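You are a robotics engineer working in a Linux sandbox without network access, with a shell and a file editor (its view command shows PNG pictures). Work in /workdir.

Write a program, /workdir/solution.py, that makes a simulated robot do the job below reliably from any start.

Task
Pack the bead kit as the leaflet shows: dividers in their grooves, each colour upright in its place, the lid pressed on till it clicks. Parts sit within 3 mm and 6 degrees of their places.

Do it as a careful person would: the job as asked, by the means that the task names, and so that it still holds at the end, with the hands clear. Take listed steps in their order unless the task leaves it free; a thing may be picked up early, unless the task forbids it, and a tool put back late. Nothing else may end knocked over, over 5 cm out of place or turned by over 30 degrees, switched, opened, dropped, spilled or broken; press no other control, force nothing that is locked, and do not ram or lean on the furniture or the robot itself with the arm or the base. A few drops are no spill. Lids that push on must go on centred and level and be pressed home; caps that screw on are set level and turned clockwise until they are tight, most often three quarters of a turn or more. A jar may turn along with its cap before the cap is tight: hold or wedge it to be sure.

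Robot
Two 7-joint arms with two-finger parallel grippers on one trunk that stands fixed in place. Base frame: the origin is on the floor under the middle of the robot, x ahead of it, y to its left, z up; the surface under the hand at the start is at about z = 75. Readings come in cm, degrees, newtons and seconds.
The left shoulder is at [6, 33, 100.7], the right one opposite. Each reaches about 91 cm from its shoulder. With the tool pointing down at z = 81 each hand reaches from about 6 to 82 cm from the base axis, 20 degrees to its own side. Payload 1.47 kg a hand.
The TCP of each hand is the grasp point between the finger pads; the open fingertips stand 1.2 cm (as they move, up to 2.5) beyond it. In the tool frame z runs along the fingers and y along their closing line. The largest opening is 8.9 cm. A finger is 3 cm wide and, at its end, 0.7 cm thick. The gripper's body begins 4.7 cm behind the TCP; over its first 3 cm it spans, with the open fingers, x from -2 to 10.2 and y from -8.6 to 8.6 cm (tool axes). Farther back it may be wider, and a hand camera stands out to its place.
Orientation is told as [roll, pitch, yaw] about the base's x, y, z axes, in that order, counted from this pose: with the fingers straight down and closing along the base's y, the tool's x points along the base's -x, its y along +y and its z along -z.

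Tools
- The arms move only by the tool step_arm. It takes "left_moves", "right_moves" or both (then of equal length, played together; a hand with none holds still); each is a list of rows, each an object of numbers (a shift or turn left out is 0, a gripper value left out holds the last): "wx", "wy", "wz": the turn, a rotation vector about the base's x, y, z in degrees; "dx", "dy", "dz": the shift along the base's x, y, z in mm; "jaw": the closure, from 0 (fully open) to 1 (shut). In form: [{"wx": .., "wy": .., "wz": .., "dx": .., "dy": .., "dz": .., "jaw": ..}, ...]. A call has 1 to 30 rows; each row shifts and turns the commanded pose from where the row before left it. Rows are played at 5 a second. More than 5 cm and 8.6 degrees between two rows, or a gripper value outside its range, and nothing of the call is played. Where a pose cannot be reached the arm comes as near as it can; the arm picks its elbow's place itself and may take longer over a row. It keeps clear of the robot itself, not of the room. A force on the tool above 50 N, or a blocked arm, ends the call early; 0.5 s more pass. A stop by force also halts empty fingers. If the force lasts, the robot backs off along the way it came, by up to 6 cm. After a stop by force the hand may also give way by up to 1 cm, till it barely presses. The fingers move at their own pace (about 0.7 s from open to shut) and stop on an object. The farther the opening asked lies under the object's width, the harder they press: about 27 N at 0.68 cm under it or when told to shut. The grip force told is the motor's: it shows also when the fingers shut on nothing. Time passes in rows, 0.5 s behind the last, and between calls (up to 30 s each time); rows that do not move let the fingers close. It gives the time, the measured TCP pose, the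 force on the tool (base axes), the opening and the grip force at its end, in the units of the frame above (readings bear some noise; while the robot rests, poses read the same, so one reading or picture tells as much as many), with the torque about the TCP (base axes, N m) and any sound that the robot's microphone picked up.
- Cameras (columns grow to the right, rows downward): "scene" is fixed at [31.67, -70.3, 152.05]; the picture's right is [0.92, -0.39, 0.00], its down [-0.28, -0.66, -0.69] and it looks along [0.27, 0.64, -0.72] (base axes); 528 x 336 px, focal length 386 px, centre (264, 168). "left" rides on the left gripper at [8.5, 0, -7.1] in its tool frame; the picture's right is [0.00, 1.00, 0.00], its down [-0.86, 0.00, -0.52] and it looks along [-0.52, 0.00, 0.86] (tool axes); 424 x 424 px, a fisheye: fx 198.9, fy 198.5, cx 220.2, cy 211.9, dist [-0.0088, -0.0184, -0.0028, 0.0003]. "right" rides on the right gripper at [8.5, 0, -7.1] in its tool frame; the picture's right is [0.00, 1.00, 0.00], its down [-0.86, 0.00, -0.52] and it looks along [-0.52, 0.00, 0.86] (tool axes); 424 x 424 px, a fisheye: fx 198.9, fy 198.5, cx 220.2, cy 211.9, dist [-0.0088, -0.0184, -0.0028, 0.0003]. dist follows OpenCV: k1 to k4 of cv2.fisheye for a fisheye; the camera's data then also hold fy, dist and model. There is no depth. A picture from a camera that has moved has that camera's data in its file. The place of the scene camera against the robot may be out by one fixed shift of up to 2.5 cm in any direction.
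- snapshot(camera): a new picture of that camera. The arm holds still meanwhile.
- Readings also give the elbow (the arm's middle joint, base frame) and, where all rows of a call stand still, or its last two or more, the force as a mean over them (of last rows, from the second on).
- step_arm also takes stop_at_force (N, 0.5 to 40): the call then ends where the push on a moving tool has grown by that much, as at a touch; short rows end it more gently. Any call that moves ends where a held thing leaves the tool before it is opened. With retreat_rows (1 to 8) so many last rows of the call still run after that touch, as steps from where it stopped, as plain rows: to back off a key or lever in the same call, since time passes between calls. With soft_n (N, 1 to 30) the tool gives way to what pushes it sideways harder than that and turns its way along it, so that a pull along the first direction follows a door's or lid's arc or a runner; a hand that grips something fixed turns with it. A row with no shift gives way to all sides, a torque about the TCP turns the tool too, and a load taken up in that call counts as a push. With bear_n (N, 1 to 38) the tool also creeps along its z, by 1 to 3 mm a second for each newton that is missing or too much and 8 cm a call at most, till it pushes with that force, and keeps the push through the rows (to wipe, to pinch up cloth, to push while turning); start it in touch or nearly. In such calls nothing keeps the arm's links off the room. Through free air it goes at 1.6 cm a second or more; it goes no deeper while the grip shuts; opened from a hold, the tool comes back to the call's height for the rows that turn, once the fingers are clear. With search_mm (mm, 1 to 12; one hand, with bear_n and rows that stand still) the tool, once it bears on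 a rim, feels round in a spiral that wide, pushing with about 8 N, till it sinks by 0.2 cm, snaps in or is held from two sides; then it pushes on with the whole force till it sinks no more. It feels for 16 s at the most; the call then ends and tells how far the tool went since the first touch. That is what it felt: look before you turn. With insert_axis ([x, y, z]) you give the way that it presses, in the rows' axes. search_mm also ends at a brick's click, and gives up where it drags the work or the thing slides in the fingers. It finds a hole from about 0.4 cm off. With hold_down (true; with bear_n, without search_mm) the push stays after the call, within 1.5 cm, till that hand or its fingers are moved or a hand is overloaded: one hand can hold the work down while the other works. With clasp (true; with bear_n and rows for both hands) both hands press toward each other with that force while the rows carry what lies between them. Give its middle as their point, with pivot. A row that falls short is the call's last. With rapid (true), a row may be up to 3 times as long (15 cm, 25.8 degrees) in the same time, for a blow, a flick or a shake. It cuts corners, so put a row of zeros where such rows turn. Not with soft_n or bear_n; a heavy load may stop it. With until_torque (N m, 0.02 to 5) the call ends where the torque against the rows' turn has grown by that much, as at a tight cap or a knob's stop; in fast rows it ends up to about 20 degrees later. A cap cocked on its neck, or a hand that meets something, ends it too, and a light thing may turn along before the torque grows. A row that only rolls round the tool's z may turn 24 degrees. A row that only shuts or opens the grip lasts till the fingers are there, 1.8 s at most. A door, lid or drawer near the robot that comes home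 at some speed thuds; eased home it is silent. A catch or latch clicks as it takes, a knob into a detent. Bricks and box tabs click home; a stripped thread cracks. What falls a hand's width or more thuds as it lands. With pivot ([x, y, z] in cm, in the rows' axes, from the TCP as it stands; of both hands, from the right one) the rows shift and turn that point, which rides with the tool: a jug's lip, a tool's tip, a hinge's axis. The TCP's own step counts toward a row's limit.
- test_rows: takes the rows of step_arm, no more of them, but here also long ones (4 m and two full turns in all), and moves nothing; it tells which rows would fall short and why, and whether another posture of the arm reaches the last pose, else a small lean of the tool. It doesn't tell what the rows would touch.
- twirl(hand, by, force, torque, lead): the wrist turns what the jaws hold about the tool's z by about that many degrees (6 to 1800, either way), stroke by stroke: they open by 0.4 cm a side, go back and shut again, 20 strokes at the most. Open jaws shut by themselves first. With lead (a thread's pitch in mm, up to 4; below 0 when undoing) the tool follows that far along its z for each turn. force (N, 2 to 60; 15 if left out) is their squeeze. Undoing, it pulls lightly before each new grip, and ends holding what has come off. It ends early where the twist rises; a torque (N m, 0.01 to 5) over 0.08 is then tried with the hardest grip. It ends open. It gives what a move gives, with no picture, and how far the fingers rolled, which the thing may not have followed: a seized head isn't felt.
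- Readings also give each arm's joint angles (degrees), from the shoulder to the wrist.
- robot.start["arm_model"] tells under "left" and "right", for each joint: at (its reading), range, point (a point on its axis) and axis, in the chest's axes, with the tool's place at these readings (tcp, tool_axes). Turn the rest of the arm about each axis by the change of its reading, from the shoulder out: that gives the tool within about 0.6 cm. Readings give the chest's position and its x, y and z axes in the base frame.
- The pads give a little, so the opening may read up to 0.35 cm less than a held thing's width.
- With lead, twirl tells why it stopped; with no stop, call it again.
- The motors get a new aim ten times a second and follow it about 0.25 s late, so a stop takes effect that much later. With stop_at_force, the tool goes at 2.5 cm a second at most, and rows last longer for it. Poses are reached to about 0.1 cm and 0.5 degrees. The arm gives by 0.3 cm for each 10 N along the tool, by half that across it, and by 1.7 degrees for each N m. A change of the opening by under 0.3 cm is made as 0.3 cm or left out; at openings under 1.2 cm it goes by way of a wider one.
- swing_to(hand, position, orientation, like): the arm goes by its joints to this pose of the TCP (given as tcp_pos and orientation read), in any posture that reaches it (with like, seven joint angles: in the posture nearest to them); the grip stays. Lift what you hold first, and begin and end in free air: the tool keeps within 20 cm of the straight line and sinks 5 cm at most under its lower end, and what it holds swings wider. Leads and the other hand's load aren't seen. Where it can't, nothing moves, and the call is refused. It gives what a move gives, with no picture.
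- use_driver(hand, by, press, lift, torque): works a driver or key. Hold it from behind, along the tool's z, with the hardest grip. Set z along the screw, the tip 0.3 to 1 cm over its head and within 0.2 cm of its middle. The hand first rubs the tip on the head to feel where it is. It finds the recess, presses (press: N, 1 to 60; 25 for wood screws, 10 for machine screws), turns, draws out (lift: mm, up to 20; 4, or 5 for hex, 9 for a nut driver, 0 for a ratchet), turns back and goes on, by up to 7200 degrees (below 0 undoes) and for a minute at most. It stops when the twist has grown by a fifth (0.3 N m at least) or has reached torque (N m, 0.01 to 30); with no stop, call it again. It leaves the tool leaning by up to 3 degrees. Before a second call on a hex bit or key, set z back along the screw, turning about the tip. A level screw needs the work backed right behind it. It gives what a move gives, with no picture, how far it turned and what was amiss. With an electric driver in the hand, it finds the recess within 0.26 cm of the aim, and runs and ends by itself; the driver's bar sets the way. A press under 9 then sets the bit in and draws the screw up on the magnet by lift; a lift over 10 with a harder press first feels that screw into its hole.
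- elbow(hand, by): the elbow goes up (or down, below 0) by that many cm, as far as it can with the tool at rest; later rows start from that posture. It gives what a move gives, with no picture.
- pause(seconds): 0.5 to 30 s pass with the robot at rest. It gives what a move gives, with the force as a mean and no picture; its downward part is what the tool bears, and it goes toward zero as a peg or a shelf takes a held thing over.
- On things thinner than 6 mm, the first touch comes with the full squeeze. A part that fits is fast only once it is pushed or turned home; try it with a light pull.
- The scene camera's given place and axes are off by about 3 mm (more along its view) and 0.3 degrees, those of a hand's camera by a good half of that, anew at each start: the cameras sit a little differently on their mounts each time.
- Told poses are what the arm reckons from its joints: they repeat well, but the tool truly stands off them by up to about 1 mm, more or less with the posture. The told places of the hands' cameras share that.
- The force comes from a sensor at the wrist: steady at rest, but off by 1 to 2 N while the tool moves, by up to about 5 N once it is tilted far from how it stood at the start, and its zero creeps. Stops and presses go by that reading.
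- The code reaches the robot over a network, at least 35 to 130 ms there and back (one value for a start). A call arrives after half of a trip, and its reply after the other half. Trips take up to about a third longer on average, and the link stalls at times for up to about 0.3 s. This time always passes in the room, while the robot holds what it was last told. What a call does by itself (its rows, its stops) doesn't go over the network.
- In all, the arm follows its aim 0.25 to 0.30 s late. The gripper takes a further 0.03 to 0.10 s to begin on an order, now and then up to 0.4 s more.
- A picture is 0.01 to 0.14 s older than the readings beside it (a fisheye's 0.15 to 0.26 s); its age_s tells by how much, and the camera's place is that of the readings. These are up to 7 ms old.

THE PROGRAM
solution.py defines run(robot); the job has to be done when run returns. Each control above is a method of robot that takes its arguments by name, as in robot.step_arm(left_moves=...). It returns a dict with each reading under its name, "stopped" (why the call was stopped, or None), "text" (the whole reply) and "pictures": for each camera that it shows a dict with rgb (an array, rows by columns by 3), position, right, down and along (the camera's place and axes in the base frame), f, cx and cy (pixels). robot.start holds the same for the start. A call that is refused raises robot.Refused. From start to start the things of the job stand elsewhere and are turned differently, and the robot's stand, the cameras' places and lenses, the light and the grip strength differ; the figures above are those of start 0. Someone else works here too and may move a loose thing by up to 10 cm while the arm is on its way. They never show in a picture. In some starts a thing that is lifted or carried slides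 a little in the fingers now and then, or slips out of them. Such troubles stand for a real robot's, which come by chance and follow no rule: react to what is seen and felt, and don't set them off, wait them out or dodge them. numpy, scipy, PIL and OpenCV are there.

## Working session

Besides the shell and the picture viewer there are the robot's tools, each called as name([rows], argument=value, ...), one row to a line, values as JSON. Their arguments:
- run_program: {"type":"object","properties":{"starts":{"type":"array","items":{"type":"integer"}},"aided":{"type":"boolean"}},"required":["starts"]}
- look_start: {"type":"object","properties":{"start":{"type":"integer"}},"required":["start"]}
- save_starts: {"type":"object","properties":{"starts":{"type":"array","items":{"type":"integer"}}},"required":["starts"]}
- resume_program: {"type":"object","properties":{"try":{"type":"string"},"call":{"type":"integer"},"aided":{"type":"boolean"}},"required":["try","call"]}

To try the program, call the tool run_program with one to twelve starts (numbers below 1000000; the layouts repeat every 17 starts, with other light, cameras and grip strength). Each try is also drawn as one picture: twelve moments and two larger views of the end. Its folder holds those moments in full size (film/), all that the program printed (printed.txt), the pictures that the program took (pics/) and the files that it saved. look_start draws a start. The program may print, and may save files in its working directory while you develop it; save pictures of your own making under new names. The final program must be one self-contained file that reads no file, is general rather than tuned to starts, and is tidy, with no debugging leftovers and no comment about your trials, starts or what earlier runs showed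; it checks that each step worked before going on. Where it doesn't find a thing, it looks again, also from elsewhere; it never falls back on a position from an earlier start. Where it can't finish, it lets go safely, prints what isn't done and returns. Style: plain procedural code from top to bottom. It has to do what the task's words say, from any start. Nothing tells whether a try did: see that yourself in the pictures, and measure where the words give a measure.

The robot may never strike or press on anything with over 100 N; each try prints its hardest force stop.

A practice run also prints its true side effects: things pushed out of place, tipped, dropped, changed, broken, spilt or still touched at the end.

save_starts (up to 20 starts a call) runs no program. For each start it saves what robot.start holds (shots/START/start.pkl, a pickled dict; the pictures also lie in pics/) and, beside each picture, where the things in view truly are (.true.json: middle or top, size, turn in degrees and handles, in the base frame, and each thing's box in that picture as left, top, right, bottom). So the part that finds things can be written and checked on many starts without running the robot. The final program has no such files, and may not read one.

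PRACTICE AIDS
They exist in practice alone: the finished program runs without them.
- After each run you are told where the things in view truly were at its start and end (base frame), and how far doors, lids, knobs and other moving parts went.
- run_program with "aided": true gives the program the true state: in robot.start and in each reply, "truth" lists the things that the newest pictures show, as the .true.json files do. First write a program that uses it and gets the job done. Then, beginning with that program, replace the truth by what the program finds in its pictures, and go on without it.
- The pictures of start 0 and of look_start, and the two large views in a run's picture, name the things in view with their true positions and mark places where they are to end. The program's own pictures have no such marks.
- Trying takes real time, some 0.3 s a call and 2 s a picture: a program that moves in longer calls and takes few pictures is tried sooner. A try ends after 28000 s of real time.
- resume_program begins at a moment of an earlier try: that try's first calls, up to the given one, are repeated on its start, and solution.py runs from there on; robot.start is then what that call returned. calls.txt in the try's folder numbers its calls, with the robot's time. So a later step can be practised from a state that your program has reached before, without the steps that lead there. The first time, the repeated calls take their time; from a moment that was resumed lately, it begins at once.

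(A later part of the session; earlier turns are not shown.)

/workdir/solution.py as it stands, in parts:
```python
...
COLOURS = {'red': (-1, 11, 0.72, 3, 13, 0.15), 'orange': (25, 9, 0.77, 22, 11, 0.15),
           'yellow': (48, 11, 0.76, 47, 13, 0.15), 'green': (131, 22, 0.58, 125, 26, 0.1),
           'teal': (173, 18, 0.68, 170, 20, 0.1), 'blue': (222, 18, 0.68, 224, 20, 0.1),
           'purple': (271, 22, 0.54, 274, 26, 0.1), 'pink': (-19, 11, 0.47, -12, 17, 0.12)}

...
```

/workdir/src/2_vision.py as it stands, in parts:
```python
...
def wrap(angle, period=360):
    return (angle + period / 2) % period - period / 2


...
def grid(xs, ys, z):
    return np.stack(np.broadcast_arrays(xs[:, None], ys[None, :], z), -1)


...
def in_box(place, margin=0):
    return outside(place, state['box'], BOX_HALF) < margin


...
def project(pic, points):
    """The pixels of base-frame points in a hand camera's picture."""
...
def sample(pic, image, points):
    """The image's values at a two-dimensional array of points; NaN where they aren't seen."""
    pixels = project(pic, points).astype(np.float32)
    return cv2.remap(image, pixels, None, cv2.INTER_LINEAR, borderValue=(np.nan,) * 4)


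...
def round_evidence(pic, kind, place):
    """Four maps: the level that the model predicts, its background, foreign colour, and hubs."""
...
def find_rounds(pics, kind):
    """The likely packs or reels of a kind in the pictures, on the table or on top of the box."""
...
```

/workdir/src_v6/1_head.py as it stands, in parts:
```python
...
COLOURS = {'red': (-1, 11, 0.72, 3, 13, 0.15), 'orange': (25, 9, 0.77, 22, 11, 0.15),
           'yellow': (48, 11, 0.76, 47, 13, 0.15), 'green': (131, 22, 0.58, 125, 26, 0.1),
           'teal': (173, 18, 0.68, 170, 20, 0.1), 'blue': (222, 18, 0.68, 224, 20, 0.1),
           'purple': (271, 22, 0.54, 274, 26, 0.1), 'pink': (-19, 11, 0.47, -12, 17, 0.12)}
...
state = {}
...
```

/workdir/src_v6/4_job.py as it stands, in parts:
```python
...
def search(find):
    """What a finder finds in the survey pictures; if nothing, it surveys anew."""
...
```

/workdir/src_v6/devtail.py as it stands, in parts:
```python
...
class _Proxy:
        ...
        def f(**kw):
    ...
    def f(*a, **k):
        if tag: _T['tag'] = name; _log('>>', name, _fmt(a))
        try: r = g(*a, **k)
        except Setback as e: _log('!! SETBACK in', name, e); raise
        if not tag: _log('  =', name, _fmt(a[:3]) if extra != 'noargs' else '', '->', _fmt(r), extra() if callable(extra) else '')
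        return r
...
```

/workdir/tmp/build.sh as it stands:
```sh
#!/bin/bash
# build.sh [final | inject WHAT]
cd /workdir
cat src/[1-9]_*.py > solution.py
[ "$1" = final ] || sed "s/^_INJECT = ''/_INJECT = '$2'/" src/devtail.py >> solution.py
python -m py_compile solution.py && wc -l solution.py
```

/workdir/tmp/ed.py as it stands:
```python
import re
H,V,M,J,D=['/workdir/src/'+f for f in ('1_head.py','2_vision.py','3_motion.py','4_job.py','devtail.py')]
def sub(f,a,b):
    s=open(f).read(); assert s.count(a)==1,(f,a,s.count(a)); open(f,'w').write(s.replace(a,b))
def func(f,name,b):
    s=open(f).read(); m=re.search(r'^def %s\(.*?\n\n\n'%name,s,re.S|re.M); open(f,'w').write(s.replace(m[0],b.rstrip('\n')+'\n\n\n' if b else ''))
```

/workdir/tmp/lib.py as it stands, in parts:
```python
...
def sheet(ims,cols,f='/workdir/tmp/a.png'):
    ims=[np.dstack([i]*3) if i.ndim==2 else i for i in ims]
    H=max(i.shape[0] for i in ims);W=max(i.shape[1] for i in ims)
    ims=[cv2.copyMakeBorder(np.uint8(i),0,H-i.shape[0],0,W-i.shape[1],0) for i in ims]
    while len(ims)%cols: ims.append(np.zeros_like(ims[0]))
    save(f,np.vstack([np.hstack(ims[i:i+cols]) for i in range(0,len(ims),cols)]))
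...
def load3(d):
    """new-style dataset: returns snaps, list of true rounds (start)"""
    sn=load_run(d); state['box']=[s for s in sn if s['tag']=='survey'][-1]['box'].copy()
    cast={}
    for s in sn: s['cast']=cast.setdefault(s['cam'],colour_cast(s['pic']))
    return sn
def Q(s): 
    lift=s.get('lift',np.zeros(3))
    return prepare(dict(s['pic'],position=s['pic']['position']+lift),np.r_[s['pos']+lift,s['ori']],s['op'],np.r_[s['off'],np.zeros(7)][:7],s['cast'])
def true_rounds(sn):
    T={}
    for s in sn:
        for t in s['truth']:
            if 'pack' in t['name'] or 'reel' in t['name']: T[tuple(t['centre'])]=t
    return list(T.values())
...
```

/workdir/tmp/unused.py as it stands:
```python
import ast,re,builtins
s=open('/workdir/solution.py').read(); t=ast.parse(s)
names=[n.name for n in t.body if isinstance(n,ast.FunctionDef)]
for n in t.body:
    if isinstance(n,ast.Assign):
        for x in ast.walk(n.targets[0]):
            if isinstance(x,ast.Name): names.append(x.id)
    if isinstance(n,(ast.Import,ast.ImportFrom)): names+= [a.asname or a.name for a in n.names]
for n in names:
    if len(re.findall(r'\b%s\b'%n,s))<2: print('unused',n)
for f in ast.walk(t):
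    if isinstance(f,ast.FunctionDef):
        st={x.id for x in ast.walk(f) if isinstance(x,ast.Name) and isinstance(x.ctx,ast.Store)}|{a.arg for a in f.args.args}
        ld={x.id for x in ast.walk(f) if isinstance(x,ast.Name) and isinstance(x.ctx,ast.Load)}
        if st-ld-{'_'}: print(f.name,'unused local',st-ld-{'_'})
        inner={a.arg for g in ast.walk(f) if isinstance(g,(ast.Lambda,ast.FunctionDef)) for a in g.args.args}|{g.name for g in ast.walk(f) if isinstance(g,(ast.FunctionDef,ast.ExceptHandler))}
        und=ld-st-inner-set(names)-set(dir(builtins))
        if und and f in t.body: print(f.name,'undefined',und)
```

View /workdir/tmp/a.png

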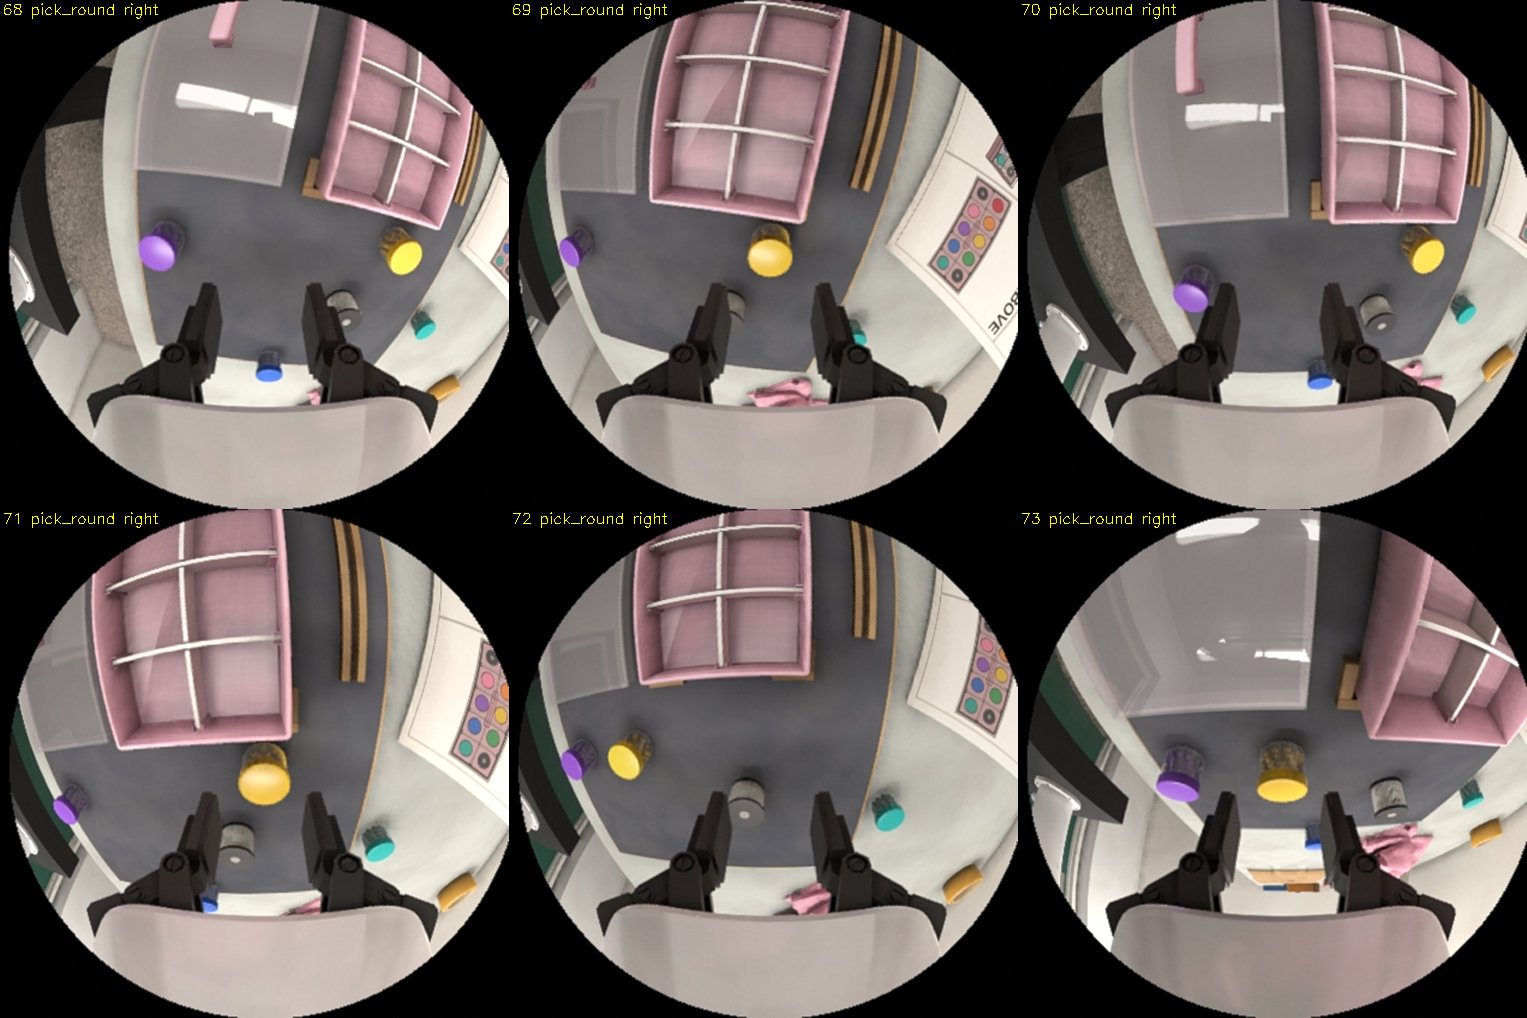

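```bash
cd /workdir && cat > tmp/t83.py <<'EOF'
from lib import *
sn=load3('/workdir/runs/047_start100'); ims=[]
c=np.array([62.7,-15.9,77.7])
for i in (58,59,60,68,69,70,71):
    s=sn[i]; state['box']=s['box']; p=Q(s)
    top=c+grid(np.linspace(-1,1,7),np.linspace(-1,1,7),1.5)
    print(i,s['cast'].round(3),[np.nanpercentile(sample(p,p[k],top),[10,50,90]).round(2) for k in('hue','saturation','value')])
    e=round_evidence(p,'yellow',c); u,v=np.int32(project(p,c))
    if 30<u<390 and 30<v<390:
        ims+=[cv2.resize(x[v-30:v+30,u-30:u+30],None,fx=4,fy=4,interpolation=cv2.INTER_NEAREST) for x in (p['rgb'],np.nan_to_num(e[...,0])*255,np.nan_to_num(e[...,2])*255)]
sheet(ims,6)
EOF
cd tmp && python t83.py
```

```text
58 [1.026 0.984 0.99 ] [array([59.66, 60.87, 62.03]), array([0.5 , 0.58, 0.61]), array([2.57, 2.6 , 2.63])]
59 [1.026 0.984 0.99 ] [array([56.35, 58.54, 64.38]), array([0.45, 0.58, 0.67]), array([2.4 , 2.41, 2.48])]
60 [1.026 0.984 0.99 ] [array([nan, nan, nan], dtype=float32), array([nan, nan, nan], dtype=float32), array([nan, nan, nan], dtype=float32)]
68 [1.026 0.984 0.99 ] [array([60.23, 61.77, 62.61]), array([0.55, 0.59, 0.6 ]), array([2.47, 2.5 , 2.52])]
69 [1.026 0.984 0.99 ] [array([47.48, 47.94, 51.45]), array([0.33, 0.56, 0.68]), array([2.48, 2.55, 2.66])]
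70 [1.026 0.984 0.99 ] [array([53.51, 54.05, 54.41]), array([0.58, 0.62, 0.64]), array([2.57, 2.59, 2.59])]
71 [1.026 0.984 0.99 ] [array([45.57, 46.43, 50.49]), array([0.32, 0.56, 0.67]), array([2.34, 2.41, 2.48])]
```

View /workdir/tmp/a.png

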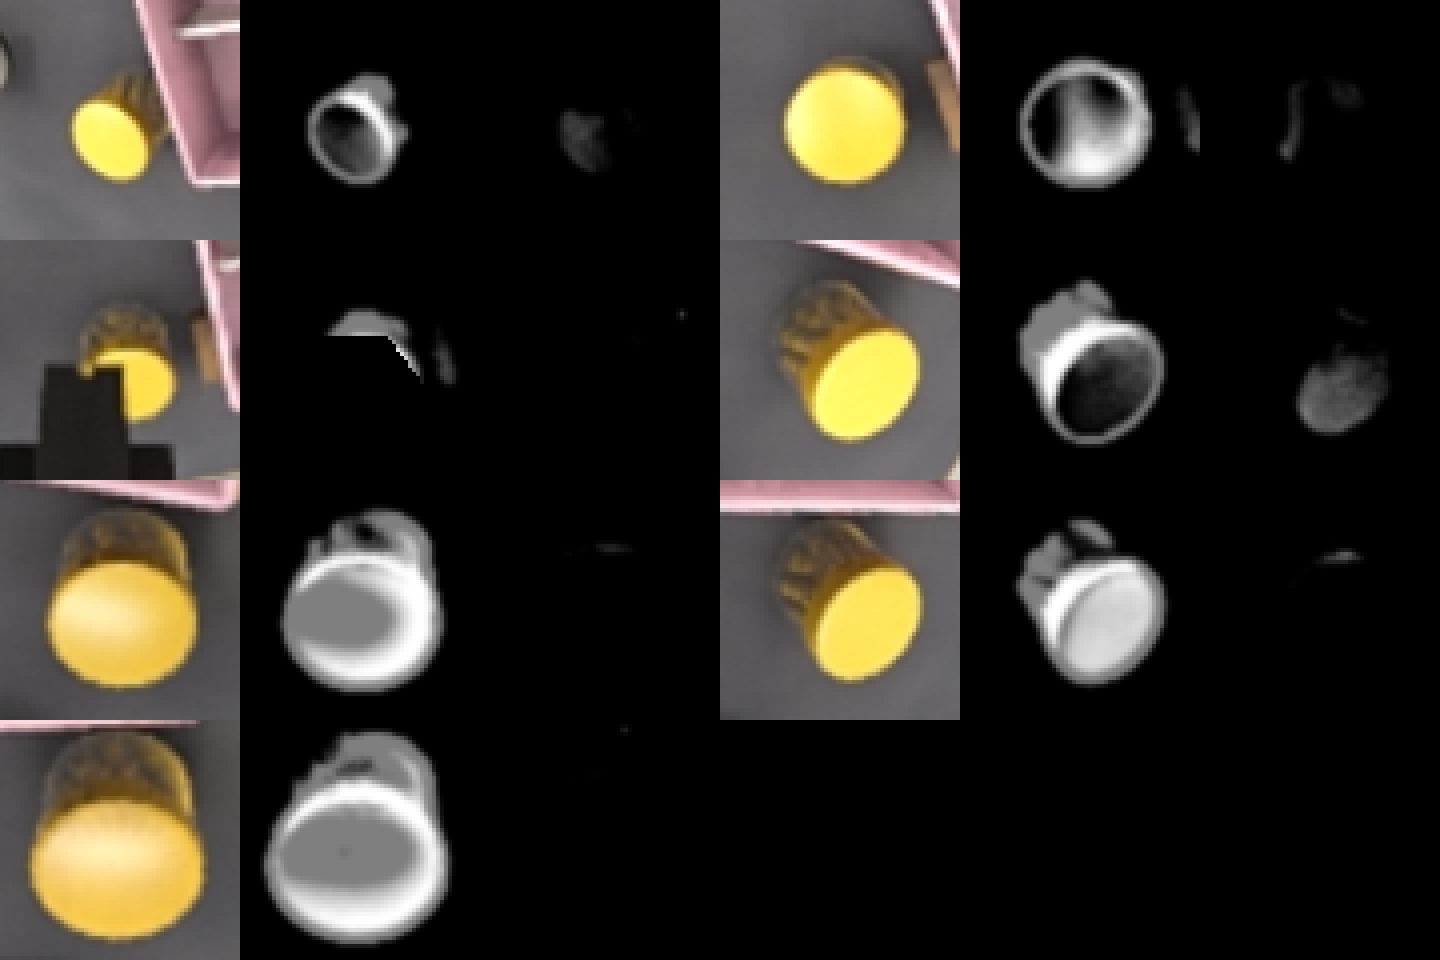

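```bash
cd /workdir && cat > tmp/t84.py <<'EOF'
# collect cap-top / body pixel stats for upright packs
from lib import *
import re,os
from multiprocessing import Pool
cv2.setNumThreads(1)
def one(d):
    try: sn=load3(d)
    except Exception as e: return []
    L=open(d+'/log.txt').read(); out=[]
    things=[]
    for m in re.finditer(r'>> grasp_round \(\w+, \{kind=(\w+) centre=\[([^\]]*)\]',L):
        if m[1]!='reel': things.append((m[1],np.array(m[2].split(),float)))
    for i,s in enumerate(sn):
        if s['tag'] not in('survey','pick_round'): continue
        state['box']=s['box']; p=None
        for t in s['truth']:
            if 'pack' not in t['name'] or 'centre' not in t or t['tilt']>3: continue
            c=np.array(t['centre']); k=[k for k,x in things if np.linalg.norm(x-c)<1.0]
            if not k or in_box(c): continue
            p=p or Q(s)
            if np.linalg.norm((c-p['position'])[:2])>18: continue
            top=c+grid(np.linspace(-.8,.8,5),np.linspace(-.8,.8,5),1.5)
            v=np.array([sample(p,p[n],top).ravel() for n in('saturation','value')])
            if not np.isfinite(v).all(): continue
            px=project(p,top).reshape(-1,2).round().astype(int); h=p['hue'][px[:,1],px[:,0]]
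            out.append((d[-12:],i,k[0],s['tag'],np.median(wrap(h-COLOURS[k[0]][0]))+COLOURS[k[0]][0],np.median(v[0]),np.median(v[1]),np.median(p['rgb'][px[:,1],px[:,0]].max(1)),c))
    return out
if __name__=='__main__':
    D=[d for pat in sys.argv[1:] for d in sorted(glob.glob('/workdir/runs/'+pat)) if os.path.exists(d+'/snaps.pkl')]
    with Pool(2) as p: A=[x for o in p.imap(one,D) for x in o]
    pickle.dump(A,open('caps.pkl','wb'))
    for k in COLOURS:
        a=np.array([x[4:8] for x in A if x[2]==k]); q=[0.5,2,10,50,90,98,99.5]
        print(k,len(a),COLOURS[k][:3]); 
        for j,n in enumerate(('hue','sat','val','raw')): print('    ',n,np.nanpercentile(a[:,j],q).round(2))
EOF
cd tmp && time python t84.py '04[467]_*' '039_*' '037_*' '027_*' '023_*' 2>&1 | head -80
```

```text
red 281 (-1, 11, 0.72)
     hue [-2.28 -2.19 -1.77 -1.17 -0.54 -0.04  0.31]
     sat [0.42 0.43 0.48 0.65 0.7  0.72 0.73]
     val [1.7  1.77 2.03 2.52 2.88 3.04 3.09]
     raw [103.8 121.6 140.  186.  227.  245.  251.2]
orange 324 (25, 9, 0.77)
     hue [ 23.19  23.7   24.16  25.23  26.63 133.48 134.47]
     sat [0.46 0.51 0.6  0.76 0.78 0.79 0.79]
     val [1.33 1.61 2.14 2.75 3.21 3.51 3.57]
     raw [ 90.08 100.38 146.3  191.   236.   254.   255.  ]
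yellow 414 (48, 11, 0.76)
     hue [43.84 44.73 45.41 46.68 50.01 56.71 62.79]
     sat [0.46 0.51 0.6  0.74 0.78 0.78 0.79]
     val [2.15 2.19 2.37 2.93 3.23 3.33 3.55]
     raw [135.13 144.52 167.   217.5  254.   255.   255.  ]
green 345 (131, 22, 0.58)
     hue [131.32 131.79 132.57 133.49 134.4  134.97 135.63]
     sat [0.32 0.36 0.42 0.56 0.59 0.61 0.61]
     val [1.28 1.31 1.44 1.83 2.4  2.57 2.67]
     raw [ 82.44  88.    98.   127.   166.6  190.12 204.28]
teal 360 (173, 18, 0.68)
     hue [172.2  172.66 173.25 174.24 175.12 175.52 175.79]
     sat [0.38 0.4  0.48 0.66 0.72 0.73 0.74]
     val [1.47 1.52 1.63 2.09 2.33 2.49 2.63]
     raw [ 94.8  102.   112.   150.   180.   202.64 212.23]
blue 501 (222, 18, 0.68)
     hue [220.34 220.59 221.23 222.22 223.34 223.87 224.09]
     sat [0.41 0.42 0.46 0.62 0.68 0.71 0.72]
     val [1.75 1.85 2.03 2.58 2.9  3.04 3.17]
     raw [116.5 126.  149.  190.  227.  248.  254. ]
purple 707 (271, 22, 0.54)
     hue [174.2  265.5  267.61 269.34 270.49 271.09 271.42]
     sat [0.33 0.35 0.41 0.51 0.55 0.56 0.64]
     val [1.55 1.69 1.94 2.42 2.73 2.92 3.02]
     raw [105.06 116.36 145.   182.   214.   231.88 250.41]
pink 390 (-19, 11, 0.47)
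     hue [-33.82 -23.36 -18.97 -17.63 -16.11 -15.11 -14.31]
     sat [0.19 0.3  0.38 0.46 0.47 0.48 0.48]
     val [2.08 2.17 2.39 2.82 3.32 3.51 3.59]
     raw [133.94 143.   160.   199.   244.   255.   255.  ]
real	0m19.270s
user	0m34.486s
sys	0m2.172s
```

```bash
cd /workdir && cat > tmp/t85.py <<'EOF'
# first survey: for each pack colour, best find's quality vs the truth, and the best false find
from lib import *
import re,os
from multiprocessing import Pool
cv2.setNumThreads(1)
exec(os.environ.get('PATCH',''))
KINDS=os.environ.get('KINDS','yellow pink').split()
def one(d):
    try: sn=load3(d)
    except Exception as e: return []
    L=open(d+'/log.txt').read(); S=[s for s in sn if s['tag']=='survey'][:10]; state['box']=S[-1]['box']; pics=[Q(s) for s in S]; out=[]
    T=[t for t in true_rounds(S) if 'pack' in t['name']]
    for k in KINDS:
        m=re.search(r'>> grasp_round \(\w+, \{kind=%s centre=\[([^\]]*)\]'%k,L)
        if not m: continue
        c=np.array(m[1].split(),float); t=min(T,key=lambda t:np.linalg.norm(c-t['centre']))
        if np.linalg.norm(c-t['centre'])>1.5: continue
        F=find_rounds(pics,k); good=[f for f in F if np.linalg.norm(f['centre'][:2]-t['centre'][:2])<1.5]; bad=[f for f in F if np.linalg.norm(f['centre'][:2]-t['centre'][:2])>3]
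        g=max(good,key=lambda f:f['quality'],default=dict(quality=0,tilt=-1))
        out.append((d[-12:],k,g['quality'],max([f['quality'] for f in bad],default=0),g['tilt'],t['tilt']))
    return out
if __name__=='__main__':
    D=[d for pat in sys.argv[1:] for d in sorted(glob.glob('/workdir/runs/'+pat)) if os.path.exists(d+'/snaps.pkl')]
    with Pool(2) as p: A=[x for o in p.imap(one,D) for x in o]
    for k in KINDS:
        a=np.array([x[2:4] for x in A if x[1]==k]); print(k,len(a),'true q',np.percentile(a[:,0],[0,5,20,50]).round(2),'false q',np.percentile(a[:,1],[50,90,100]).round(2))
    for x in A:
        if x[2]<0.6 or x[3]>0.4 or abs(x[4]-x[5])>12: print('  %s %s q %.2f false %.2f tilt %d/%d'%x)
EOF
cd tmp && time KINDS='red orange yellow green teal blue purple pink' python t85.py '04[467]_*' '039_*' '037_*'  2>&1 | head -60; PATCH="COLOURS['yellow']=(53,16,.76,50,16,.15); COLOURS['pink']=(-24,16,.47,-14,19,.12)" python t85.py '04[467]_*' '039_*' '037_*'  2>&1 | head -40
```

```text
Still running in the background as job /tmp/bash_jobs.1000/ece0bdc8c904 (pid 14179).
```

```bash
cat /tmp/bash_jobs.1000/ece0bdc8c904/stdout /tmp/bash_jobs.1000/ece0bdc8c904/stderr; nproc; ps aux | grep t85 | head
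```

```text
red 44 true q [0.73 0.77 0.79 0.83] false q [-4.6  -0.88 -0.21]
orange 44 true q [0.76 0.78 0.84 0.89] false q [-5.68 -2.67 -2.21]
yellow 44 true q [0.41 0.79 0.84 0.87] false q [-9.09 -0.51 -0.23]
green 44 true q [0.59 0.65 0.82 0.85] false q [-17.51 -10.87  -1.29]
teal 43 true q [0.67 0.72 0.75 0.78] false q [-14.78  -0.41  -0.23]
blue 44 true q [0.65 0.68 0.78 0.83] false q [-16.08  -5.95  -0.98]
purple 42 true q [0.81 0.82 0.84 0.87] false q [-15.93  -3.89  -0.41]
pink 44 true q [0.65 0.77 0.82 0.9 ] false q [0.36 0.38 0.4 ]
  /046_start86 green q 0.59 false -17.13 tilt 90/90
  047_start100 yellow q 0.41 false -3.88 tilt 180/0
  047_start100 pink q 0.65 false 0.36 tilt 180/0

real	17m12.445s
user	32m56.295s
sys	0m20.562s
2
agent    14419  0.0  0.0   4320  2684 ?        S    20:59   0:00 grep t85
```

```bash
tail -8 /tmp/bash_jobs.1000/ece0bdc8c904/stdout
```

```text
purple 42 true q [0.81 0.82 0.84 0.87] false q [-15.93  -3.89  -0.41]
pink 44 true q [0.65 0.77 0.82 0.9 ] false q [0.36 0.38 0.4 ]
  /046_start86 green q 0.59 false -17.13 tilt 90/90
  047_start100 yellow q 0.41 false -3.88 tilt 180/0
  047_start100 pink q 0.65 false 0.36 tilt 180/0
yellow 44 true q [0.68 0.8  0.84 0.87] false q [-9.09 -0.51 -0.23]
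pink 44 true q [0.67 0.77 0.82 0.9 ] false q [0.36 0.38 0.4 ]
  047_start100 pink q 0.67 false 0.36 tilt 90/0
```

```bash
cd /workdir && python - <<'EOF'
import sys; sys.path.insert(0,'tmp')
from ed import *
sub(H,"'yellow': (48, 11, 0.76, 47, 13, 0.15)","'yellow': (53, 16, 0.76, 50, 16, 0.15)")
sub(H,"'pink': (-19, 11, 0.47, -12, 17, 0.12)","'pink': (-24, 16, 0.47, -14, 19, 0.12)")
EOF
tmp/build.sh final && awk 'length>100' solution.py | wc -l && python tmp/unused.py; grep -n -E "open\(|pickle|truth|_log|start [0-9]|run [0-9]" solution.py; grep -n "#" solution.py | grep -v -- "-----"; cat tmp/res.py; ls runs/047_start100 | head -20
```

```text
1601 solution.py
0
fit_lid undefined {'Setback'}
call undefined {'arguments', 'Setback'}
hand_for undefined {'places'}
play undefined {'options', 'Setback'}
move undefined {'Setback'}
wiggle undefined {'Setback'}
grip undefined {'Setback'}
carrying_pose undefined {'Setback'}
let_go undefined {'Setback'}
measure_box undefined {'Setback'}
calibrate undefined {'Setback'}
search undefined {'Setback'}
get_ready undefined {'Setback'}
pick_divider undefined {'Setback'}
insert_divider undefined {'Setback'}
grip_stray undefined {'Setback'}
set_on_lid undefined {'Setback'}
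recover_divider undefined {'Setback'}
put_divider undefined {'Setback'}
grasp_round undefined {'Setback'}
pick_round undefined {'Setback'}
centre_in_cell undefined {'Setback'}
put_round undefined {'Setback'}
check_round undefined {'Setback'}
press_lid undefined {'Setback'}
put_lid undefined {'Setback'}
attempt undefined {'arguments', 'Setback'}
16:# The leaflet: back row, then front row, each from left to right.
18:# For each colour: the cap's hue, spread of hue and saturation, then the beads' hue, spread of hue
19:# and least saturation.
25:# The kit and its work mat.
33:# How a pack may rest: its tilt, the step of the search round it, and how far it is trusted.
36:# The robot.
# res.py pattern : summary of setbacks per run
import sys,glob,re
for d in sorted(glob.glob('/workdir/runs/'+sys.argv[1]+'_*')):
    try: L=open(d+'/log.txt').read()
    except FileNotFoundError: L=''
    print(d.split('/')[-1], 'nudges',L.count('= nudge'),'wiggles',L.count('>> wiggle'),'|',open(d+'/printed.txt').read().replace('\n',' | ')[:int(sys.argv[2]) if len(sys.argv)>2 else 400])
calls.txt
film
film.png
log.txt
pics
printed.txt
snaps.pkl
solution.py
```

run_program(starts=[114,115,116,117,118,119])

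```text
start 114: the program ran to its end; ended at 814 s after 574 calls; force stops 0; side effects: none; picture: runs/048_start114/film.png
truly, at the start (base frame, cm): long divider middle [73.5, -10.0, 77.2], turned -90.0 degrees; short divider middle [67.0, 8.5, 77.2], turned 0.0 degrees; short divider middle [67.0, 12.5, 77.2], turned 0.0 degrees; short divider middle [67.0, 16.5, 77.2], turned 0.0 degrees; short divider middle [67.0, 20.5, 77.2], turned 0.0 degrees; pony bead pack middle [72.2, -44.0, 77.7], turned 55.0 degrees; pony bead pack middle [55.0, 10.8, 77.7], turned -100.0 degrees; pony bead pack middle [70.5, -28.5, 77.7], turned -90.0 degrees; pony bead pack middle [47.1, 18.8, 77.7], turned -84.0 degrees; elastic cord reel middle [53.6, -42.7, 77.7], turned -77.0 degrees; elastic cord reel middle [61.9, 25.6, 77.7], turned 124.0 degrees; pony bead pack middle [54.7, 25.1, 77.7], turned -98.0 degrees; pony bead pack middle [59.1, -26.7, 77.7], turned 162.0 degrees; pony bead pack middle [50.3, -32.6, 77.7], turned 39.0 degrees; pony bead pack middle [71.0, -37.2, 77.7], turned 101.0 degrees; bead kit lid middle [50.8, -10.0, 78.0], turned -90.0 degrees
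truly, at the end (base frame, cm): long divider middle [64.1, -10.0, 77.6], turned -90.0 degrees; short divider middle [64.1, -2.7, 77.6], turned 0.0 degrees; short divider middle [64.1, -7.5, 77.6], turned 0.0 degrees; short divider middle [64.1, -12.4, 77.6], turned 0.0 degrees; short divider middle [64.1, -17.3, 77.6], turned 0.0 degrees; pony bead pack middle [66.6, -0.2, 78.1], turned 97.0 degrees; pony bead pack middle [66.6, -5.1, 78.1], turned -110.0 degrees; pony bead pack middle [66.6, -10.0, 78.1], turned -60.0 degrees; pony bead pack middle [66.7, -14.9, 78.1], turned -108.0 degrees; elastic cord reel middle [66.5, -19.8, 78.1], turned -33.0 degrees; elastic cord reel middle [61.6, -0.2, 78.1], turned 96.0 degrees; pony bead pack middle [61.8, -5.1, 78.1], turned -128.0 degrees; pony bead pack middle [61.6, -9.9, 78.1], turned -168.0 degrees; pony bead pack middle [61.7, -14.9, 78.1], turned 68.0 degrees; pony bead pack middle [61.7, -19.8, 78.1], turned 142.0 degrees; bead kit lid middle [64.1, -10.0, 80.4], turned -90.0 degrees
The kit is packed and its lid has clicked.

start 115: the program ran to its end; ended at 956 s after 645 calls; force stops 0; side effects: none; picture: runs/048_start115/film.png
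truly, at the start (base frame, cm): long divider middle [63.5, 0.0, 77.2], turned -90.0 degrees; short divider middle [57.0, 18.5, 77.2], turned 0.0 degrees; short divider middle [57.0, 22.5, 77.2], turned 0.0 degrees; short divider middle [57.0, 26.5, 77.2], turned 0.0 degrees; short divider middle [57.0, 30.5, 77.2], turned 0.0 degrees; pony bead pack middle [61.2, -34.6, 77.7], turned -8.0 degrees; pony bead pack middle [41.0, 30.9, 77.7], turned -107.0 degrees; pony bead pack middle [62.5, -18.8, 77.7], turned 13.0 degrees; pony bead pack middle [39.3, 18.9, 77.7], turned 75.0 degrees; elastic cord reel middle [46.0, -35.5, 77.7], turned -33.0 degrees; elastic cord reel middle [49.3, 34.5, 77.7], turned 162.0 degrees; pony bead pack middle [64.0, 34.4, 77.7], turned 152.0 degrees; pony bead pack middle [51.0, -17.2, 77.7], turned 51.0 degrees; pony bead pack middle [70.0, -29.8, 76.6], turned 92.0 degrees; pony bead pack middle [59.7, -28.7, 77.7], turned -75.0 degrees; bead kit lid middle [40.8, 0.0, 78.0], turned -90.0 degrees
truly, at the end (base frame, cm): long divider middle [54.1, 0.0, 77.6], turned -90.0 degrees; short divider middle [54.1, 7.3, 77.6], turned 0.0 degrees; short divider middle [54.1, 2.5, 77.6], turned 0.0 degrees; short divider middle [54.1, -2.4, 77.6], turned 0.0 degrees; short divider middle [54.1, -7.3, 77.6], turned 0.0 degrees; pony bead pack middle [56.6, 9.9, 78.1], turned 34.0 degrees; pony bead pack middle [56.5, 5.0, 78.1], turned -138.0 degrees; pony bead pack middle [56.7, 0.0, 78.1], turned 33.0 degrees; pony bead pack middle [56.6, -4.9, 78.1], turned 65.0 degrees; elastic cord reel middle [56.5, -9.8, 78.1], turned 10.0 degrees; elastic cord reel middle [51.6, 9.8, 78.1], turned 124.0 degrees; pony bead pack middle [51.8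, 4.9, 78.1], turned 112.0 degrees; pony bead pack middle [51.7, 0.1, 78.1], turned 71.0 degrees; pony bead pack middle [51.6, -5.0, 78.1], turned 179.0 degrees; pony bead pack middle [51.8, -9.8, 78.1], turned -45.0 degrees; bead kit lid middle [54.1, 0.0, 80.4], turned -90.0 degrees
cell 6 (reel): the fingers are held up.
The kit is packed and its lid has clicked.

start 116: the program ran to its end; ended at 883 s after 637 calls; force stops 0; side effects: none; picture: runs/048_start116/film.png
truly, at the start (base frame, cm): long divider middle [63.5, -5.0, 77.2], turned -90.0 degrees; short divider middle [57.0, 13.5, 77.2], turned 0.0 degrees; short divider middle [57.0, 17.5, 77.2], turned 0.0 degrees; short divider middle [57.0, 21.5, 77.2], turned 0.0 degrees; short divider middle [57.0, 25.5, 77.2], turned 0.0 degrees; pony bead pack middle [49.6, -36.3, 77.7], turned 159.0 degrees; pony bead pack middle [31.2, 26.1, 76.6], turned 92.0 degrees; pony bead pack middle [54.3, -21.8, 77.7], turned -164.0 degrees; pony bead pack middle [40.2, 14.3, 77.7], turned 18.0 degrees; elastic cord reel middle [59.5, -38.0, 77.7], turned -87.0 degrees; elastic cord reel middle [48.2, 32.7, 77.0], turned -58.0 degrees; pony bead pack middle [42.4, 23.4, 77.7], turned 173.0 degrees; pony bead pack middle [43.8, -21.4, 77.7], turned -146.0 degrees; pony bead pack middle [42.0, -31.6, 77.7], turned -127.0 degrees; pony bead pack middle [62.5, -32.5, 77.7], turned 88.0 degrees; bead kit lid middle [40.8, -5.0, 78.0], turned -90.0 degrees
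truly, at the end (base frame, cm): long divider middle [54.1, -4.9, 77.6], turned -90.0 degrees; short divider middle [54.1, 2.5, 77.6], turned 0.0 degrees; short divider middle [54.1, -2.4, 77.6], turned 0.0 degrees; short divider middle [54.1, -7.3, 77.6], turned 0.0 degrees; short divider middle [54.1, -12.2, 77.6], turned 0.0 degrees; pony bead pack middle [56.5, 4.9, 78.1], turned -162.0 degrees; pony bead pack middle [56.6, 0.0, 78.1], turned -134.0 degrees; pony bead pack middle [56.5, -4.9, 78.1], turned -145.0 degrees; pony bead pack middle [56.7, -9.8, 78.1], turned 9.0 degrees; elastic cord reel middle [56.5, -14.7, 78.1], turned -48.0 degrees; elastic cord reel middle [51.6, 5.0, 78.1], turned -61.0 degrees; pony bead pack middle [51.6, 0.1, 78.1], turned 153.0 degrees; pony bead pack middle [51.6, -4.8, 78.1], turned -125.0 degrees; pony bead pack middle [51.5, -9.8, 78.1], turned -98.0 degrees; pony bead pack middle [51.6, -14.7, 78.1], turned 122.0 degrees; bead kit lid middle [54.1, -4.9, 80.4], turned -90.0 degrees
The kit is packed and its lid has clicked.

start 117: the program ran to its end; ended at 1116 s after 739 calls; force stops 0; side effects: none; picture: runs/048_start117/film.png
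truly, at the start (base frame, cm): long divider middle [68.5, 0.0, 77.2], turned -90.0 degrees; short divider middle [62.0, 18.5, 77.2], turned 0.0 degrees; short divider middle [62.0, 22.5, 77.2], turned 0.0 degrees; short divider middle [62.0, 26.5, 77.2], turned 0.0 degrees; short divider middle [62.0, 30.5, 77.2], turned 0.0 degrees; pony bead pack middle [43.5, -24.7, 77.7], turned 130.0 degrees; pony bead pack middle [37.8, 26.3, 77.0], turned 66.0 degrees; pony bead pack middle [62.7, -15.9, 77.7], turned -172.0 degrees; pony bead pack middle [58.6, 37.7, 76.5], turned 79.0 degrees; elastic cord reel middle [59.9, -23.5, 77.7], turned -72.0 degrees; elastic cord reel middle [37.8, 17.3, 77.0], turned -140.0 degrees; pony bead pack middle [48.8, 19.5, 77.7], turned 38.0 degrees; pony bead pack middle [42.8, -19.0, 77.7], turned 17.0 degrees; pony bead pack middle [54.6, -34.3, 77.7], turned 45.0 degrees; pony bead pack middle [74.0, -26.2, 76.5], turned 106.0 degrees; bead kit lid middle [45.8, 0.0, 78.0], turned -90.0 degrees
truly, at the end (base frame, cm): long divider middle [59.1, -0.1, 77.6], turned -90.0 degrees; short divider middle [59.1, 7.2, 77.6], turned 0.0 degrees; short divider middle [59.1, 2.4, 77.6], turned 0.0 degrees; short divider middle [59.1, -2.6, 77.6], turned 0.0 degrees; short divider middle [59.1, -7.4, 77.6], turned 0.0 degrees; pony bead pack middle [61.5, 9.7, 78.1], turned -168.0 degrees; pony bead pack middle [61.5, 4.8, 78.1], turned 133.0 degrees; pony bead pack middle [61.6, 0.0, 78.1], turned -101.0 degrees; pony bead pack middle [61.7, -5.0, 78.1], turned 37.0 degrees; elastic cord reel middle [61.5, -9.8, 78.1], turned -42.0 degrees; elastic cord reel middle [56.6, 9.7, 78.1], turned -113.0 degrees; pony bead pack middle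 [56.7, 4.8, 78.1], turned 14.0 degrees; pony bead pack middle [56.7, 0.0, 78.1], turned 34.0 degrees; pony bead pack middle [56.7, -5.0, 78.1], turned 85.0 degrees; pony bead pack middle [56.6, -9.9, 78.1], turned 137.0 degrees; bead kit lid middle [59.1, -0.1, 80.4], turned -90.0 degrees
short divider 4: it slipped out of the fingers.
cell 1 (red): the fingers are held up.
check of cell 6: it no longer stands in its cell.
The kit is packed and its lid has clicked.

start 118: the program ran to its end; ended at 862 s after 591 calls; force stops 0; side effects: none; picture: runs/048_start118/film.png
truly, at the start (base frame, cm): long divider middle [63.5, 0.0, 77.2], turned -90.0 degrees; short divider middle [57.0, 18.5, 77.2], turned 0.0 degrees; short divider middle [57.0, 22.5, 77.2], turned 0.0 degrees; short divider middle [57.0, 26.5, 77.2], turned 0.0 degrees; short divider middle [57.0, 30.5, 77.2], turned 0.0 degrees; pony bead pack middle [60.5, -35.5, 77.7], turned 127.0 degrees; pony bead pack middle [42.1, 34.7, 77.7], turned 60.0 degrees; pony bead pack middle [46.4, -19.3, 77.7], turned -177.0 degrees; pony bead pack middle [38.8, 23.7, 77.7], turned -68.0 degrees; elastic cord reel middle [44.5, -35.6, 77.7], turned 79.0 degrees; elastic cord reel middle [35.9, 18.1, 77.7], turned 93.0 degrees; pony bead pack middle [36.5, 29.8, 77.7], turned 81.0 degrees; pony bead pack middle [37.2, -19.8, 77.7], turned -51.0 degrees; pony bead pack middle [45.4, -28.8, 77.7], turned -137.0 degrees; pony bead pack middle [70.2, -24.7, 76.6], turned 83.0 degrees; bead kit lid middle [40.8, 0.0, 78.0], turned -90.0 degrees
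truly, at the end (base frame, cm): long divider middle [54.1, 0.0, 77.6], turned -90.0 degrees; short divider middle [54.1, 7.4, 77.6], turned 0.0 degrees; short divider middle [54.1, 2.5, 77.6], turned 0.0 degrees; short divider middle [54.1, -2.4, 77.6], turned 0.0 degrees; short divider middle [54.1, -7.3, 77.6], turned 0.0 degrees; pony bead pack middle [56.6, 9.8, 78.1], turned 169.0 degrees; pony bead pack middle [56.5, 4.8, 78.1], turned 19.0 degrees; pony bead pack middle [56.7, 0.0, 78.1], turned -157.0 degrees; pony bead pack middle [56.7, -4.9, 78.1], turned -88.0 degrees; elastic cord reel middle [56.6, -9.8, 78.1], turned 122.0 degrees; elastic cord reel middle [51.6, 9.7, 78.1], turned 80.0 degrees; pony bead pack middle [51.6, 4.9, 78.1], turned 51.0 degrees; pony bead pack middle [51.7, 0.0, 78.1], turned -41.0 degrees; pony bead pack middle [51.6, -4.9, 78.1], turned -106.0 degrees; pony bead pack middle [51.7, -9.8, 78.1], turned -178.0 degrees; bead kit lid middle [54.1, 0.0, 80.4], turned -90.0 degrees
The kit is packed and its lid has clicked.

start 119: the program ran to its end; ended at 833 s after 580 calls; force stops 0; side effects: none; picture: runs/048_start119/film.png
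truly, at the start (base frame, cm): long divider middle [73.5, -10.0, 77.2], turned -90.0 degrees; short divider middle [67.0, 8.5, 77.2], turned 0.0 degrees; short divider middle [67.0, 12.5, 77.2], turned 0.0 degrees; short divider middle [67.0, 16.5, 77.2], turned 0.0 degrees; short divider middle [67.0, 20.5, 77.2], turned 0.0 degrees; pony bead pack middle [50.7, -33.2, 77.7], turned 13.0 degrees; pony bead pack middle [56.4, 25.3, 77.7], turned 141.0 degrees; pony bead pack middle [73.8, -25.7, 77.7], turned 146.0 degrees; pony bead pack middle [64.9, 27.6, 76.5], turned 128.0 degrees; elastic cord reel middle [52.5, -40.6, 77.7], turned 134.0 degrees; elastic cord reel middle [56.1, 13.7, 77.7], turned -167.0 degrees; pony bead pack middle [45.9, 20.1, 77.7], turned -163.0 degrees; pony bead pack middle [48.9, -26.4, 77.7], turned -17.0 degrees; pony bead pack middle [59.4, -32.9, 77.7], turned -128.0 degrees; pony bead pack middle [71.2, -33.1, 77.7], turned -84.0 degrees; bead kit lid middle [50.8, -10.0, 78.0], turned -90.0 degrees
truly, at the end (base frame, cm): long divider middle [64.1, -9.9, 77.6], turned -90.0 degrees; short divider middle [64.0, -2.6, 77.6], turned 0.0 degrees; short divider middle [64.1, -7.4, 77.6], turned 0.0 degrees; short divider middle [64.1, -12.3, 77.6], turned 0.0 degrees; short divider middle [64.1, -17.2, 77.6], turned 0.0 degrees; pony bead pack middle [66.4, -0.1, 78.1], turned 56.0 degrees; pony bead pack middle [66.5, -4.9, 78.1], turned 105.0 degrees; pony bead pack middle [66.5, -10.0, 78.1], turned 176.0 degrees; pony bead pack middle [66.6, -14.8, 78.1], turned 93.0 degrees; elastic cord reel middle [66.5, -19.7, 78.1], turned 171.0 degrees; elastic cord reel middle [61.6, -0.1, 78.1], turned -176.0 degrees; pony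 bead pack middle [61.4, -5.0, 78.1], turned 177.0 degrees; pony bead pack middle [61.5, -9.8, 78.1], turned 13.0 degrees; pony bead pack middle [61.5, -14.8, 78.1], turned -98.0 degrees; pony bead pack middle [61.7, -19.7, 78.1], turned -43.0 degrees; bead kit lid middle [64.0, -9.9, 80.4], turned -90.0 degrees
The kit is packed and its lid has clicked.
```

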